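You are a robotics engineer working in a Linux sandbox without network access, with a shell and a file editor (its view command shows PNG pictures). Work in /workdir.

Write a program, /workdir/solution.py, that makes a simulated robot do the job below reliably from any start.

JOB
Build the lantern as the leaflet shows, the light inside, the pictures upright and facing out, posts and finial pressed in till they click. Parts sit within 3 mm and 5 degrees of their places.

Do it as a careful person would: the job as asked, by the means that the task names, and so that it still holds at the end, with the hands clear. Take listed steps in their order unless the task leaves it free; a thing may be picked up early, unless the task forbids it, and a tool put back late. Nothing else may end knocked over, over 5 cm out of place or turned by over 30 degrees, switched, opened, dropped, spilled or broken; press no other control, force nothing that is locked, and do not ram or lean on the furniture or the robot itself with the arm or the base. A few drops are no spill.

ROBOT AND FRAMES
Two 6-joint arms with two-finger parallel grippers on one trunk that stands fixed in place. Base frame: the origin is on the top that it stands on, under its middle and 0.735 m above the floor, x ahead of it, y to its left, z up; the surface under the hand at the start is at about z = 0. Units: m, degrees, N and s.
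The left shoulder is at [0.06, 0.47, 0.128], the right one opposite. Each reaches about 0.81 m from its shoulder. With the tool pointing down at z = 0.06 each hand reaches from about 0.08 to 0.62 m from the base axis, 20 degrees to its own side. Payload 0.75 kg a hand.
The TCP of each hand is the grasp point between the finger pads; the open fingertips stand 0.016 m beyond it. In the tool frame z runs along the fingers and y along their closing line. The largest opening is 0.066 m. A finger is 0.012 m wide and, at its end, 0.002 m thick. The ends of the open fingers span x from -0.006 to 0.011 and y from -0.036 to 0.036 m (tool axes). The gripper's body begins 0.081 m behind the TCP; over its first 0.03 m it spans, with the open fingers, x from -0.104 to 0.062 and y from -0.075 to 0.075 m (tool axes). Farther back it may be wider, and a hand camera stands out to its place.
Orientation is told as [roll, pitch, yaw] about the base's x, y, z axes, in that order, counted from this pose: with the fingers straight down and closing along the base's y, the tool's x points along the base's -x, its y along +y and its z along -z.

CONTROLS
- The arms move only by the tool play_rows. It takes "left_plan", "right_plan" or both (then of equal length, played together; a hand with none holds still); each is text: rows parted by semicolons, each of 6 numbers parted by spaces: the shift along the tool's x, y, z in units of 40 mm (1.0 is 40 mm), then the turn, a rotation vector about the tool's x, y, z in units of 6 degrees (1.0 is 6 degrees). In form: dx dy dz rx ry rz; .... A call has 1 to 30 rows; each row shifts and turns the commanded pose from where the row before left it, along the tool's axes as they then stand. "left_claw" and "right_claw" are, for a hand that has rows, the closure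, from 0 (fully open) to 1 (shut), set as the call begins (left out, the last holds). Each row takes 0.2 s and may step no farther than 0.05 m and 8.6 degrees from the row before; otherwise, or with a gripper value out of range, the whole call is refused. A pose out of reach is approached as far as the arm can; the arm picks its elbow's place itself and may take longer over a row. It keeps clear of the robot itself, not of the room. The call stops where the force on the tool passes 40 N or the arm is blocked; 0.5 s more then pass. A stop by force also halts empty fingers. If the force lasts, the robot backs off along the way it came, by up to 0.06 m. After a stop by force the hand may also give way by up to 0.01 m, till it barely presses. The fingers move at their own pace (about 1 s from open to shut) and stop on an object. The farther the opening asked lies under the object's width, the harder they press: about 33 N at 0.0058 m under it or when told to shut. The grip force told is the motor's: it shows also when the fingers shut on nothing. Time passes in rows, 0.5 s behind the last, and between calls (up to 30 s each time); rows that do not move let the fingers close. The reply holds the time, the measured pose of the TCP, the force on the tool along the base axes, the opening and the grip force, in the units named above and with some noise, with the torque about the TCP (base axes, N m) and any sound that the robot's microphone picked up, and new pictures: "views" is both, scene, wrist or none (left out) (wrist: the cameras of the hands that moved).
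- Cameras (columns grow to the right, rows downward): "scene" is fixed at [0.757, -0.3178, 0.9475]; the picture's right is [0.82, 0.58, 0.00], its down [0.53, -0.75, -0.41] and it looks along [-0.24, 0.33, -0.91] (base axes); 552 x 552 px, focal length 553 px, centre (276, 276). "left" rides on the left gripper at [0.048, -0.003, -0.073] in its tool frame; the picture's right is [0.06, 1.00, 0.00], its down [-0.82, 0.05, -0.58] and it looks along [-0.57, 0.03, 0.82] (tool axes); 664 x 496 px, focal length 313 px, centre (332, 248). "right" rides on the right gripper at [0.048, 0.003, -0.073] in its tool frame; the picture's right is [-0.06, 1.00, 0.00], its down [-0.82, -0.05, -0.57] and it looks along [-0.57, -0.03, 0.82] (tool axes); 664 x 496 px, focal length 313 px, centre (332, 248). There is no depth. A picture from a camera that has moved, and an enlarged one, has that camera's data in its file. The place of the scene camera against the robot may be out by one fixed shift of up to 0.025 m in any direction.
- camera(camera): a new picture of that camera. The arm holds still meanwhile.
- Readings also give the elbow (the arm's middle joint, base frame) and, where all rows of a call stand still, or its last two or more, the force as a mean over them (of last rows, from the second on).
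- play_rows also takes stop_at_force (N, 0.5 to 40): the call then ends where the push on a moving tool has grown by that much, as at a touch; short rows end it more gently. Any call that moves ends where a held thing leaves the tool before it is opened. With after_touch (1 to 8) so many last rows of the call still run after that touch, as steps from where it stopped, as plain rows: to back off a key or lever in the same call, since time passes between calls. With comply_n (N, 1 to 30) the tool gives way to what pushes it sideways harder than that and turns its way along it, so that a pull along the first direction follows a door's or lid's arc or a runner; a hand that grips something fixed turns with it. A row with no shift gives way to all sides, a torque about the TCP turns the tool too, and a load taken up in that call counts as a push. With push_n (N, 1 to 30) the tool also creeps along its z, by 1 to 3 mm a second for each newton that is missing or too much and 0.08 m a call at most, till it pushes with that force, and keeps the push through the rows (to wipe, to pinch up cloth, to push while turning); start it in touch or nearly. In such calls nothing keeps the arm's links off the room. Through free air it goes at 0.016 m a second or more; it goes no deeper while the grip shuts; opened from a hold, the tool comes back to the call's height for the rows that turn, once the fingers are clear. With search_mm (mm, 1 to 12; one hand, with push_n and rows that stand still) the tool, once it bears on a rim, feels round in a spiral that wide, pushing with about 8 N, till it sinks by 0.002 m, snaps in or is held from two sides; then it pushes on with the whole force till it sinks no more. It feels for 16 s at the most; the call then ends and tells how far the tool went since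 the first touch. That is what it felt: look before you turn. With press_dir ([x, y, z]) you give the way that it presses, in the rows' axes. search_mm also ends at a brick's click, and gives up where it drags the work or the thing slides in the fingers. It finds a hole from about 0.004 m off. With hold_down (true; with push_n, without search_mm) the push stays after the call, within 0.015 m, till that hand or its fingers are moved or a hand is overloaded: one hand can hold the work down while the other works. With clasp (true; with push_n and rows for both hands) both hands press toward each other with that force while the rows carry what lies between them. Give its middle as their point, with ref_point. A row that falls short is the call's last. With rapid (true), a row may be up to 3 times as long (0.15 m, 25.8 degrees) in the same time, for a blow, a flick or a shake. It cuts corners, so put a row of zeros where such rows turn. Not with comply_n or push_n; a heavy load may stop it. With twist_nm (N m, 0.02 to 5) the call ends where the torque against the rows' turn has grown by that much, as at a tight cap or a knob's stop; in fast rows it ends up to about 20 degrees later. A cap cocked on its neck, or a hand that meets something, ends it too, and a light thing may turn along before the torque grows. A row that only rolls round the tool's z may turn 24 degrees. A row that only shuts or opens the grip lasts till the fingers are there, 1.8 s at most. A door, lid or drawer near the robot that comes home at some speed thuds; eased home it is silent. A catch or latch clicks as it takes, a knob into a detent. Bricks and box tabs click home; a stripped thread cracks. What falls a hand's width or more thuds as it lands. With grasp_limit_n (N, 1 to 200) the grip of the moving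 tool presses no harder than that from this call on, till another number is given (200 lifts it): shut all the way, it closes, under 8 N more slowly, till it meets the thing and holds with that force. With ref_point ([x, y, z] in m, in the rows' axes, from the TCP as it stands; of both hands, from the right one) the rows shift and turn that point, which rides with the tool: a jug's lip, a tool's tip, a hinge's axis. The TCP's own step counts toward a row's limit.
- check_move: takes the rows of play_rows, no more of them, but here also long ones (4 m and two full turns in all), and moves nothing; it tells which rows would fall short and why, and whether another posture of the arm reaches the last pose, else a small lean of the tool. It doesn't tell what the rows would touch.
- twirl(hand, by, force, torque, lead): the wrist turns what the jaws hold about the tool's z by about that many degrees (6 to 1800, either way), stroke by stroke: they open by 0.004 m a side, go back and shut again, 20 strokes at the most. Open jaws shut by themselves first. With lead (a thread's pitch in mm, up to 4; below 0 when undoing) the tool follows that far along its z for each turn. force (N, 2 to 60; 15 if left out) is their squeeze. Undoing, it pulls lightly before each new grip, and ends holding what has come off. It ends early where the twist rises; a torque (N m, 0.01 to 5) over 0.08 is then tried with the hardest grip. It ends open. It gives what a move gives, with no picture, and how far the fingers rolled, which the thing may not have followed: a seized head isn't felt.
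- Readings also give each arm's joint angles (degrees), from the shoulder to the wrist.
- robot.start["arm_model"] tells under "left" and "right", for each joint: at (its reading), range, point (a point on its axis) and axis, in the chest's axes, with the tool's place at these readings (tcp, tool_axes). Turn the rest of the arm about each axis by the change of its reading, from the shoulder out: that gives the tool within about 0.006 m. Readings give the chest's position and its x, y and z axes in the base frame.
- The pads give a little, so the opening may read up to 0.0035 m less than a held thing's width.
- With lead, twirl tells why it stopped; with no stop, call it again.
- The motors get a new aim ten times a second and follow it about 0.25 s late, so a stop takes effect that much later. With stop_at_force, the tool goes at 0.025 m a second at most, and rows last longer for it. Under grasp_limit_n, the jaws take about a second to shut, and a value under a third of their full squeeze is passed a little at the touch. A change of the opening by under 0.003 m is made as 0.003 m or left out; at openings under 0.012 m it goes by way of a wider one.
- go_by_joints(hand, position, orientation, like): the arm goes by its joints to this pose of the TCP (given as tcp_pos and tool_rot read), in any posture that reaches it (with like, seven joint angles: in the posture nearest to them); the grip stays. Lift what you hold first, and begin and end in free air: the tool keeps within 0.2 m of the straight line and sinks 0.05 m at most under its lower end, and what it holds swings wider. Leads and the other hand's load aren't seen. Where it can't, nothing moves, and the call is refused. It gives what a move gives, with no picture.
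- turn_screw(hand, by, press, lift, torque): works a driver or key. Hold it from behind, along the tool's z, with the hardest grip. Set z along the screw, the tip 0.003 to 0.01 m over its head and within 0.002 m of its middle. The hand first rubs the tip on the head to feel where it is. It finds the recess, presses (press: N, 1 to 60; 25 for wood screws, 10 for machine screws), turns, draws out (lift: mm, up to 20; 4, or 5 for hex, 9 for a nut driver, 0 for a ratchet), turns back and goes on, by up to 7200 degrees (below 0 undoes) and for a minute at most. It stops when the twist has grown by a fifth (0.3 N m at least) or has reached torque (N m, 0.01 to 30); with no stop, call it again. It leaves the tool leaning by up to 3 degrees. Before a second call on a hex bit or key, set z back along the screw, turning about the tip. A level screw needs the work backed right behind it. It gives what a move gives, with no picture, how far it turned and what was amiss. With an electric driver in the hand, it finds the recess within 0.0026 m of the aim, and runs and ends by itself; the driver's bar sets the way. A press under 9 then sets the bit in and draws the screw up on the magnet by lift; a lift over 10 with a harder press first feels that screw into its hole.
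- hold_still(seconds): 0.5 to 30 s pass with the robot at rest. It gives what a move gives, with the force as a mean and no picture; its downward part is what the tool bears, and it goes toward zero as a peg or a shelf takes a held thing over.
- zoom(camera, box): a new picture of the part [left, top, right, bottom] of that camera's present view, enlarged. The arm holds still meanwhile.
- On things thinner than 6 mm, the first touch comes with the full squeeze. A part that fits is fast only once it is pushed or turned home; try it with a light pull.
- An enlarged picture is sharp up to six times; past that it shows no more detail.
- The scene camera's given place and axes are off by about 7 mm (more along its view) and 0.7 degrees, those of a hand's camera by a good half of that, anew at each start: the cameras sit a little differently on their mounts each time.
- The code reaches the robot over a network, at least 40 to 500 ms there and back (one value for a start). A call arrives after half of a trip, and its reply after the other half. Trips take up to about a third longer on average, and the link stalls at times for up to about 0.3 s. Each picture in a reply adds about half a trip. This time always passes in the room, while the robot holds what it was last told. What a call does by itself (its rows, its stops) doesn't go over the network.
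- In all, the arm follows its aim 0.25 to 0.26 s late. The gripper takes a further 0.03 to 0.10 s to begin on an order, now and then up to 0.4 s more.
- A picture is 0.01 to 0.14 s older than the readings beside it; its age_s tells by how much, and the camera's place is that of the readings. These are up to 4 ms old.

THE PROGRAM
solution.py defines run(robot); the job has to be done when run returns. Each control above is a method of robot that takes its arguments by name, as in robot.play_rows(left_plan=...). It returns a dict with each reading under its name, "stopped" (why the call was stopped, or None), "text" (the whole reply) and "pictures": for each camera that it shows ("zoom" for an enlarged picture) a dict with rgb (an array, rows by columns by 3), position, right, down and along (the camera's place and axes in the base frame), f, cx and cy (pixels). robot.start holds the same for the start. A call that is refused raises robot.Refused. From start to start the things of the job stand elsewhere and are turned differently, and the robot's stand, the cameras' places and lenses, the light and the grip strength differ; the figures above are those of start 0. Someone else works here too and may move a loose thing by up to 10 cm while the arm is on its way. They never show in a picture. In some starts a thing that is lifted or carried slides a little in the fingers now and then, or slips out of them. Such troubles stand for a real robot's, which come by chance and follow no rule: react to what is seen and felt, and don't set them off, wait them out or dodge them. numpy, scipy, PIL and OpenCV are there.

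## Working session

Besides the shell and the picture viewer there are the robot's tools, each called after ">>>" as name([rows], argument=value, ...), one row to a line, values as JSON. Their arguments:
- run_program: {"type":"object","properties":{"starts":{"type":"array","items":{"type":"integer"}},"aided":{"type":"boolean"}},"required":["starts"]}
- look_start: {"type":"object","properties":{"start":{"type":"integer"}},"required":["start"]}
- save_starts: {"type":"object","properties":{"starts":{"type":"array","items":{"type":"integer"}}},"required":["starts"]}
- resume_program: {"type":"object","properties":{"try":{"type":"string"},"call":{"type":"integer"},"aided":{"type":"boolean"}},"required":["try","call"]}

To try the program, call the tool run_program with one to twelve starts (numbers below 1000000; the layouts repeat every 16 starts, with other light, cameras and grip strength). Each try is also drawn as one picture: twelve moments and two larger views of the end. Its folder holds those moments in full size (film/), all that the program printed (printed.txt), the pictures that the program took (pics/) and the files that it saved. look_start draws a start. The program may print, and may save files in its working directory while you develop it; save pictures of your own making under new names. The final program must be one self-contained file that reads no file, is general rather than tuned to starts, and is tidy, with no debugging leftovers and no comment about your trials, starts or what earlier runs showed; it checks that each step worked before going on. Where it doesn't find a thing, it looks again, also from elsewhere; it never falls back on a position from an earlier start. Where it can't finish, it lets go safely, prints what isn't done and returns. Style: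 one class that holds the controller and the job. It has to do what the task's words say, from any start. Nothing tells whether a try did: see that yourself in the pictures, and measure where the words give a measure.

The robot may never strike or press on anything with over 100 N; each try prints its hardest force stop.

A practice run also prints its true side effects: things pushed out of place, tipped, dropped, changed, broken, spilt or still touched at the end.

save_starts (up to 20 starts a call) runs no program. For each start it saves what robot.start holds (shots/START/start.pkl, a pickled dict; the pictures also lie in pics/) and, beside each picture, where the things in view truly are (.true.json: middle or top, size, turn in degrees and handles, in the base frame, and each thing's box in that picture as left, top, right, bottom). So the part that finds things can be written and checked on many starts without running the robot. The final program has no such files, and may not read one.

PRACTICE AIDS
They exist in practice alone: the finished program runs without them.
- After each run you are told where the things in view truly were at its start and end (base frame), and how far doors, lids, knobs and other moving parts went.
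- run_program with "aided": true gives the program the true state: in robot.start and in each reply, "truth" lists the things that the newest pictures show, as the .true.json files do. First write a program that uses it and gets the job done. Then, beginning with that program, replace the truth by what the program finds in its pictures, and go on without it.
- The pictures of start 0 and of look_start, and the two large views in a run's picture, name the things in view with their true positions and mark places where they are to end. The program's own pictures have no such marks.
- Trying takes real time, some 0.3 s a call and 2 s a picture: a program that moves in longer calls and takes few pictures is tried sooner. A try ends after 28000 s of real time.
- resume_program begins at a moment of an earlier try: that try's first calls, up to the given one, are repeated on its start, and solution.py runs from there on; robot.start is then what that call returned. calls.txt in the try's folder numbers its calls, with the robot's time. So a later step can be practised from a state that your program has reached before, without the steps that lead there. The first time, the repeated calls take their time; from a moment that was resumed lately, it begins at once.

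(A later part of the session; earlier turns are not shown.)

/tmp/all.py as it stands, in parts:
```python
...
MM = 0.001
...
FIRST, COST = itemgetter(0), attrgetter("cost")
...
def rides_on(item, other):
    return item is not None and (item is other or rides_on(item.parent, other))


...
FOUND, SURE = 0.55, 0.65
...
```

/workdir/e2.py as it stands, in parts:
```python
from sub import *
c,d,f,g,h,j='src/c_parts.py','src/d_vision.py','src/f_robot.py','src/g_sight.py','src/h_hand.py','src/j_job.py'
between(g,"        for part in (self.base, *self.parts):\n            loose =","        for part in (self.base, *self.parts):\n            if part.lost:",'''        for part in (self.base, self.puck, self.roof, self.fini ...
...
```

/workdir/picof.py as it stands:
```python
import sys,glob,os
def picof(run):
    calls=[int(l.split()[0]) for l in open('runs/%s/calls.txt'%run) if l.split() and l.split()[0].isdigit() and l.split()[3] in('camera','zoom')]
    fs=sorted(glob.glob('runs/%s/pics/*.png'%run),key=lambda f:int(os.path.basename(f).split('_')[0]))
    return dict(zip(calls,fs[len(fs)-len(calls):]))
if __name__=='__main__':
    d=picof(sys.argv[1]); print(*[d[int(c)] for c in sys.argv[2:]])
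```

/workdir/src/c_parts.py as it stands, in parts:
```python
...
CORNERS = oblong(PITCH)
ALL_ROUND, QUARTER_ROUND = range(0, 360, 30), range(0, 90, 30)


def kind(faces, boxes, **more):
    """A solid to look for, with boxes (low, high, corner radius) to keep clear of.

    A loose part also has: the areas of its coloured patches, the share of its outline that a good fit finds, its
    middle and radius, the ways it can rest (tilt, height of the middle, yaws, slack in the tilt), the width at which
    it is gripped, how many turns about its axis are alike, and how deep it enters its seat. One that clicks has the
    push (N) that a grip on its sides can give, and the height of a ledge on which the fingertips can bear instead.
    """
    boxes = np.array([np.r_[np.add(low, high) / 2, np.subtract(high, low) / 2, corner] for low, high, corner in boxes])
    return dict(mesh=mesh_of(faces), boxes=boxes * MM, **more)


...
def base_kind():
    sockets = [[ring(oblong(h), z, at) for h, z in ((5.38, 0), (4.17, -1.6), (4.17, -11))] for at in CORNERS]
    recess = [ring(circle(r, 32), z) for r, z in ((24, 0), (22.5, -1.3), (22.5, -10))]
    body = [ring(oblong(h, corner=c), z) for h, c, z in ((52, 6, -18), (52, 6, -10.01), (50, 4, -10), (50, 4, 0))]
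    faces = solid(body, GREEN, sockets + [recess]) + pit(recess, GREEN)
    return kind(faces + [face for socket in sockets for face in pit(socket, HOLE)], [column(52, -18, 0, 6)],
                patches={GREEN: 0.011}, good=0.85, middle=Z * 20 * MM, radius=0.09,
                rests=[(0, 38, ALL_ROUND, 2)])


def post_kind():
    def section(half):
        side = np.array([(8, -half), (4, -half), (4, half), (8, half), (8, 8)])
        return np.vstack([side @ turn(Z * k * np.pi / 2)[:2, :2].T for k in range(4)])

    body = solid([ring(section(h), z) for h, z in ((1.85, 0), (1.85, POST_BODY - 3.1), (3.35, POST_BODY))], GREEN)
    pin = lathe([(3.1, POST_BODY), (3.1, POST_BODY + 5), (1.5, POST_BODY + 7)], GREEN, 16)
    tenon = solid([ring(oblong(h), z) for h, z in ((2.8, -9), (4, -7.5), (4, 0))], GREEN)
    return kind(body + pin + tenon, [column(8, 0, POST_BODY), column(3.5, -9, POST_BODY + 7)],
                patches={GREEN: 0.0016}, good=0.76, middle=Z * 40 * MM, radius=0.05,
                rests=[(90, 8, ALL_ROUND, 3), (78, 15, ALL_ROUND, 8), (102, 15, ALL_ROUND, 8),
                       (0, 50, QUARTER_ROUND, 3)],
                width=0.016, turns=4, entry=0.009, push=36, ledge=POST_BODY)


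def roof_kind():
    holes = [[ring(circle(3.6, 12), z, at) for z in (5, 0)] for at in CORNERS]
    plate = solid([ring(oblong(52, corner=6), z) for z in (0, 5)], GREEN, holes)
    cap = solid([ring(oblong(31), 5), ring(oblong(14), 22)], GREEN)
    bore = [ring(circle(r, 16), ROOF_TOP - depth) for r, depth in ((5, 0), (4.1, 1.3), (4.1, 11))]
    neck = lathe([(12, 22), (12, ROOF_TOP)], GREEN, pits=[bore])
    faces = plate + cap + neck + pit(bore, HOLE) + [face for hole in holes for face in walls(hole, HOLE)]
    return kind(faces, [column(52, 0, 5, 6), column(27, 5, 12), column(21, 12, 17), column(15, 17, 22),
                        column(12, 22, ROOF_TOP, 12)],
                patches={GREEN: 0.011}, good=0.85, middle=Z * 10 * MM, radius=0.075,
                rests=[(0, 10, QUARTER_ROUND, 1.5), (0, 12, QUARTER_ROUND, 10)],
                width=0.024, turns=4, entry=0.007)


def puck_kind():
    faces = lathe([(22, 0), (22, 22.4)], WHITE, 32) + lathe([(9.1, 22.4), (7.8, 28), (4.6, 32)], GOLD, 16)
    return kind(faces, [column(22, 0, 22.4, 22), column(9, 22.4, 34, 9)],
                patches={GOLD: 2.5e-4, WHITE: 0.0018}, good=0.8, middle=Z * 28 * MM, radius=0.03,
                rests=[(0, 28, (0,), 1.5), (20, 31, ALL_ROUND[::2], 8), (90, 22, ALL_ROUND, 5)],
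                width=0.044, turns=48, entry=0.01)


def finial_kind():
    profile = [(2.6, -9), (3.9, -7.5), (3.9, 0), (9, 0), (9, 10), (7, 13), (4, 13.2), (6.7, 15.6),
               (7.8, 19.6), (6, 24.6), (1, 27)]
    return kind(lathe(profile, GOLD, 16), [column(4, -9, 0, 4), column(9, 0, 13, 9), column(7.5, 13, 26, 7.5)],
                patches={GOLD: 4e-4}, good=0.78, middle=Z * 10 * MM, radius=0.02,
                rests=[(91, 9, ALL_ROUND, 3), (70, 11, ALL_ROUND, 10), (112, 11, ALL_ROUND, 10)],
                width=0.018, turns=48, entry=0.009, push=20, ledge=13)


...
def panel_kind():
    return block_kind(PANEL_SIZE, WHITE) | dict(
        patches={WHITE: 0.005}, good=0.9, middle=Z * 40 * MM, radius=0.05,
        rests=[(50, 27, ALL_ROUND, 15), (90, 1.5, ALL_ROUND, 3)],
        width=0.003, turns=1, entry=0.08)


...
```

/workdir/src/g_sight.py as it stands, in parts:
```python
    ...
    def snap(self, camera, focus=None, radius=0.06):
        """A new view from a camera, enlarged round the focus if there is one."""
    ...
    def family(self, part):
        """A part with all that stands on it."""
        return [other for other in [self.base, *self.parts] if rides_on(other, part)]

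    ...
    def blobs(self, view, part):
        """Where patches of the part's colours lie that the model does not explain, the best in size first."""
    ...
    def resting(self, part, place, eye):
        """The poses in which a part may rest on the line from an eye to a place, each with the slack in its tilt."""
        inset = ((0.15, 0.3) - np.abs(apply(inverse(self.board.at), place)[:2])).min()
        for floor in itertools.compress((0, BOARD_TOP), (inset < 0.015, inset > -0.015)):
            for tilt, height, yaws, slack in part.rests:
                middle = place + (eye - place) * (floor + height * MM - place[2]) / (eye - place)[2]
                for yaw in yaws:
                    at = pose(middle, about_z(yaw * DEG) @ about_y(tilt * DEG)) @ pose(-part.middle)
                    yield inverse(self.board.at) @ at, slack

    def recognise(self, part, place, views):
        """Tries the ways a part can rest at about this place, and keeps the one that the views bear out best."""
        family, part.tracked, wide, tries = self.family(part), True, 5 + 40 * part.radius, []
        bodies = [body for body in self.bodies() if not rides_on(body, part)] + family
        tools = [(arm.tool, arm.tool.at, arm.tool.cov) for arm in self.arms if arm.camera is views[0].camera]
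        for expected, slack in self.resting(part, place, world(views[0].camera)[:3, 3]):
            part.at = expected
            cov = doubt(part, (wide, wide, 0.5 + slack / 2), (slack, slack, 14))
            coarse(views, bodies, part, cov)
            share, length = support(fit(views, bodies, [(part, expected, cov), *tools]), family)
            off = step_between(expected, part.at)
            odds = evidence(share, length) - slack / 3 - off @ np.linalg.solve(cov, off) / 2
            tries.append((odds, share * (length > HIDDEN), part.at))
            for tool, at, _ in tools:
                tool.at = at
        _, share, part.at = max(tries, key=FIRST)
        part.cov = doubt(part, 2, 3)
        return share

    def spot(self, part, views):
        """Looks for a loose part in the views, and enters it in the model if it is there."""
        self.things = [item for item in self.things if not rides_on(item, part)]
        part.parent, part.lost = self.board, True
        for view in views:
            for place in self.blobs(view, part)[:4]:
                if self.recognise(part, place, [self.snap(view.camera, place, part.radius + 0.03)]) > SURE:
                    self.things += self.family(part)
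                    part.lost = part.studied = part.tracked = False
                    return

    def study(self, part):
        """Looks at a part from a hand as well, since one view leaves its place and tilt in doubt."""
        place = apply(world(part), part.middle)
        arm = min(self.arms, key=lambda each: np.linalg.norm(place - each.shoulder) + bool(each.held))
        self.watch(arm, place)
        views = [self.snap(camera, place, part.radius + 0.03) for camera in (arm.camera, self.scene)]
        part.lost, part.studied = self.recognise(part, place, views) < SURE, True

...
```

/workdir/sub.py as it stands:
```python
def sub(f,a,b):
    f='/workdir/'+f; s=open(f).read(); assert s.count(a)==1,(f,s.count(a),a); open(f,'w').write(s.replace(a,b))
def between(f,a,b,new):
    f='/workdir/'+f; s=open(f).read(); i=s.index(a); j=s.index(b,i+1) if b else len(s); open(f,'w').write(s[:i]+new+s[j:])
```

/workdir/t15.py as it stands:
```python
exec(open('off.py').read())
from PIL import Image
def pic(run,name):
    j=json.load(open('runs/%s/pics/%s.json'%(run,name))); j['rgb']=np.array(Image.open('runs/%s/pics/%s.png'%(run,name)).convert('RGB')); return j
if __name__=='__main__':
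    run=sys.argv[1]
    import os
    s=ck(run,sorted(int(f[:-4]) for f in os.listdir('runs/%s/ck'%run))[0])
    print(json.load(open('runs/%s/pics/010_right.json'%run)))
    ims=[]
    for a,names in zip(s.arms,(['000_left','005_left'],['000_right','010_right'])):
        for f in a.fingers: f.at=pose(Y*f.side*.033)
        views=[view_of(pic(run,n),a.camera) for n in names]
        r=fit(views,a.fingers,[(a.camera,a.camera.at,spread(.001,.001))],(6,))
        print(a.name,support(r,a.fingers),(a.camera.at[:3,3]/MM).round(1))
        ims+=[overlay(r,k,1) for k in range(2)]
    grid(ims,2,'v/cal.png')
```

```bash
cd /workdir && python3 - <<'E'
from sub import *
import re
p='src/c_parts.py'; s=open(p).read()
s=s.replace('ALL_ROUND, QUARTER_ROUND = range(0, 360, 30), range(0, 90, 30)\n','''ALL_ROUND, QUARTER_ROUND = range(0, 360, 30), range(0, 90, 30)
# The slack in a resting part's height (mm) and tilt (degrees).
FLAT, LYING, LEANING = (0.3, 1), (0.8, 3), (5, 9)
''')
s=s.replace('(0, 38, ALL_ROUND, 2)','(0, 38, ALL_ROUND, FLAT)')
s=s.replace('(90, 8, ALL_ROUND, 3), (78, 15, ALL_ROUND, 8), (102, 15, ALL_ROUND, 8),','(90, 8, ALL_ROUND, LYING), (78, 15, ALL_ROUND, LEANING), (102, 15, ALL_ROUND, LEANING),').replace('(0, 50, QUARTER_ROUND, 3)','(0, 51, QUARTER_ROUND, LYING)')
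s=s.replace('(0, 10, QUARTER_ROUND, 1.5), (0, 12, QUARTER_ROUND, 10)','(0, 10, QUARTER_ROUND, FLAT), (0, 12, QUARTER_ROUND, LEANING)')
s=s.replace('middle=Z * 28 * MM','middle=Z * 20 * MM').replace('(0, 28, (0,), 1.5), (20, 31, ALL_ROUND[::2], 8), (90, 22, ALL_ROUND, 5)','(0, 20, (0, 5), FLAT), (22, 25, ALL_ROUND[::2], LEANING), (90, 22, ALL_ROUND, LEANING)')
s=s.replace('(91, 9, ALL_ROUND, 3), (70, 11, ALL_ROUND, 10), (112, 11, ALL_ROUND, 10)','(91, 9, ALL_ROUND, LYING), (70, 11, ALL_ROUND, LEANING), (112, 11, ALL_ROUND, LEANING)')
s=s.replace('(50, 27, ALL_ROUND, 15), (90, 1.5, ALL_ROUND, 3)','(50, 27, ALL_ROUND, LEANING), (90, 1.5, ALL_ROUND, FLAT)')
s=s.replace('yaws, slack in the tilt), the width at which\n    it is gripped,','yaws, slack), the width at which it is\n    gripped,')
open(p,'w').write(s)
p='src/g_sight.py'
sub(p,'each with the slack in its tilt."""','each with its slack."""')
sub(p,'for expected, slack in self.resting(','for expected, (mm, deg) in self.resting(')
sub(p,'(wide, wide, 0.5 + slack / 2), (slack, slack, 14))','(wide, wide, mm), (deg, deg, 14))')
sub(p,'- slack / 3 -','- deg / 2 -')
between(p,'    def spot(','    def study','''    def spot(self, part, views):
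        """Looks for a loose part in the views, and enters it in the model if it is there."""
        self.things = [item for item in self.things if not rides_on(item, part)]
        part.parent, part.lost, tries = self.board, True, []
        for view, place in ((view, place) for view in views for place in self.blobs(view, part)[:4]):
            tries.append((self.recognise(part, place, [self.snap(view.camera, place, part.radius + 0.03)]), part.at))
            if tries[-1][0] > part.good:
                break
        share, part.at = max(tries, key=FIRST, default=(0, part.at))
        if share > SURE:
            self.things += self.family(part)
            part.lost = part.studied = part.tracked = False

''')
E
awk 'length>120{print FILENAME": "FNR}' src/*.py; (python3 t22.py 0 > v/p1.txt & python3 t22.py 1 > v/p2.txt; wait); cat v/p1.txt v/p2.txt | sort | sed 's/^02._start//'
```

```text
17 | ro 0.86>0.86 d1.1 z11.1 t1/0 | pu 0.37>0.33 | pu 0.99>0.97 d0.6 z-0.0 t0/3 | fi 0.94>0.94 d0.6 z20.1 t91/90
32 | ro 0.94>0.94 d1.3 z10.9 t1/0 | pu 0.95>0.83 d1.1 z11.0 t1/3 | fi 1.00>0.99 d5.7 z14.2 t107/68
35 | ro 0.95>0.94 d3.4 z11.2 t1/1 | pu 1.00>1.00 d0.9 z11.0 t0/3 | fi 0.92>0.93 d1.3 z20.1 t91/90
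36 | ro 0.91>0.93 d0.6 z12.1 t1/0 | pu 0.45>0.43 | pu 0.93>0.93 d0.5 z11.0 t0/3 | fi 0.89>0.85 d0.5 z20.1 t91/89
39 | ro 0.88>0.89 d0.8 z11.0 t1/0 | pu 1.00>0.97 d1.9 z5.7 t19/20 | fi 0.96>0.87 d1.1 z9.2 t91/91
40 | ro 0.92>0.92 d1.6 z11.1 t1/0 | pu 0.38>0.35 | pu 1.00>1.00 d2.1 z11.0 t1/3 | fi 0.98>0.98 d0.7 z20.1 t90/90
41 | ro 0.96>0.96 d0.3 z11.0 t1/0 | pu 1.00>0.91 d0.5 z11.0 t0/2 | fi 1.00>1.00 d0.2 z9.1 t91/90
42 | ro 0.94>0.95 d0.4 z11.0 t0/0 | pu 0.60>0.29 | fi 0.95>0.92 d0.7 z9.2 t91/90
43 | ro 0.87>0.85 d0.6 z11.0 t1/0 | pu 0.49>0.39 | pu 1.00>0.97 d0.3 z11.0 t0/2 | fi 0.95>0.87 d0.5 z20.1 t91/90
44 | ro 0.95>0.95 d1.1 z10.9 t1/1 | pu 0.38>0.32 | pu 1.00>0.89 d0.6 z11.0 t0/2 | fi 1.00>0.98 d0.5 z20.2 t91/90
45 | ro 0.89>0.90 d0.4 z11.0 t1/0 | pu 0.82>0.90 d0.5 z11.0 t1/2 | fi 0.94>0.89 d0.7 z20.1 t90/89
46 | ro 0.94>0.94 d0.6 z11.0 t0/0 | pu 0.43>0.29 | pu 1.00>0.93 d0.5 z11.0 t0/2 | fi 0.98>0.86 d5.2 z9.2 t91/110
47 | ro 0.87>0.95 d0.7 z10.9 t1/0 | pu 0.96>0.75 d8.8 z18.4 t25/27 | fi 1.00>1.00 d0.3 z20.2 t90/90
48 | ro 0.89>0.93 d0.5 z11.0 t1/0 | pu 0.96>0.93 d1.4 z11.0 t0/2 | fi 1.00>0.76 d20.3 z9.1 t91/68
49 | ro 0.82>0.88 d3.1 z11.1 t0/1 | pu 0.44>0.35 | pu 0.78>1.00 d20.5 z0.0 t0/21 | fi 0.99>0.99 d1.2 z20.1 t90/90
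50 | ro 0.86>0.88 d0.6 z11.0 t1/0 | pu 0.83>0.64 d9.7 z0.0 t0/20 | fi 0.99>1.00 d0.7 z20.1 t91/90
51 | ro 0.98>0.97 d4.3 z11.0 t0/1 | pu 0.99>1.00 d0.7 z11.0 t1/3 | fi 0.91>0.94 d1.2 z20.2 t90/90
52 | ro 0.95>0.95 d2.1 z11.2 t1/1 | pu 0.90>1.00 d1.7 z11.0 t1/4 | fi 0.96>0.99 d0.3 z20.1 t91/90
53 | ro 0.90>0.89 d0.2 z11.0 t1/0 | pu 1.00>1.00 d0.7 z11.0 t0/2 | fi 0.92>0.84 d1.1 z20.2 t91/90
54 | ro 0.66>0.90 d0.3 z10.8 t1/0 | pu 0.33>0.42 | pu 0.99>0.98 d1.3 z11.0 t1/2 | fi 0.98>0.98 d0.7 z20.2 t91/90
55 | ro 0.85>0.83 d3.5 z11.0 t0/1 | pu 1.00>1.00 d3.1 z4.6 t24/20 | fi 0.76>0.69 d0.6 z9.2 t91/91
56 | ro 0.93>0.92 d1.3 z11.1 t1/0 | pu 0.95>1.00 d2.2 z11.0 t1/3 | fi 0.98>1.00 d0.7 z20.1 t90/89
57 | ro 0.96>0.96 d1.6 z10.9 t0/0 | pu 0.96>0.99 d0.4 z11.0 t2/2 | fi 1.00>1.00 d0.4 z9.1 t91/90
58 | ro 0.92>0.93 d0.2 z11.0 t0/0 | pu 0.50>0.33 | pu 0.87>0.96 d1.4 z11.0 t0/2 | fi 1.00>0.95 d0.2 z9.2 t91/90
```

```bash
cd /workdir && wc -l src/*.py && cat t22.py
```

```text
   105 src/a_head.py
    78 src/b_mesh.py
   264 src/c_parts.py
   333 src/d_vision.py
   156 src/e_arm.py
   298 src/f_robot.py
   313 src/g_sight.py
   376 src/h_hand.py
   135 src/j_job.py
  2058 total
exec(open('t15.py').read().split("if __name__")[0])
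import os,re,subprocess
def picname(run,call):
    return os.path.basename(subprocess.check_output(['python3','picof.py',run,str(call)]).decode().strip())[:-4]
seen=set()
for d in sorted(glob.glob('runs/02[89]_start*'))[::-1][int(sys.argv[1])::2]:
    run=d.split('/')[1]
    cks=sorted(int(f[:-4]) for f in os.listdir('runs/%s/ck'%run))
    s=ck(run,cks[0])
    for a in s.arms: put(s,a,s.parking(a))
    for p in (s.puck,s.roof,s.finial): vars(p).update(KINDS[p.name])
    L=open(d+'/log.txt').read().split('\n'); out=run
    for l in L:
        m=re.match(r'\[(\d+) t\d+\] recognise #\d+ (\w+) 1 \[(.*?)\] ([\d.]+) \[(.*?) \|',l)
        if not m or int(m[1])>24: continue
        part=getattr(s,m[2]); ref=part.at; v=view_of(pic(run,picname(run,m[1])),s.scene)
        bl=s.blobs(v,part) if 0 else None
        cam=world(s.scene); ray=cam[:3,:3]@np.r_[(np.array(v.size)/2-v.centre)/v.f,1]; place=cam[:3,3]+ray*(0.025-cam[2,3])/ray[2]
        t=time.time(); sh=s.recognise(part,place,[v]); W=world(part); R=s.board.at@ref
        out+=' | %s %s>%.2f'%(part.name[:2],m[4],sh)+(' d%.1f z%.1f t%.0f/%.0f'%(np.linalg.norm((W-R)[:3,3])/MM,W[2,3]/MM,np.arccos(W[2,2])/DEG,np.arccos(R[2,2])/DEG) if sh>.5 else '')
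        part.at=ref
    print(out,flush=True)
```

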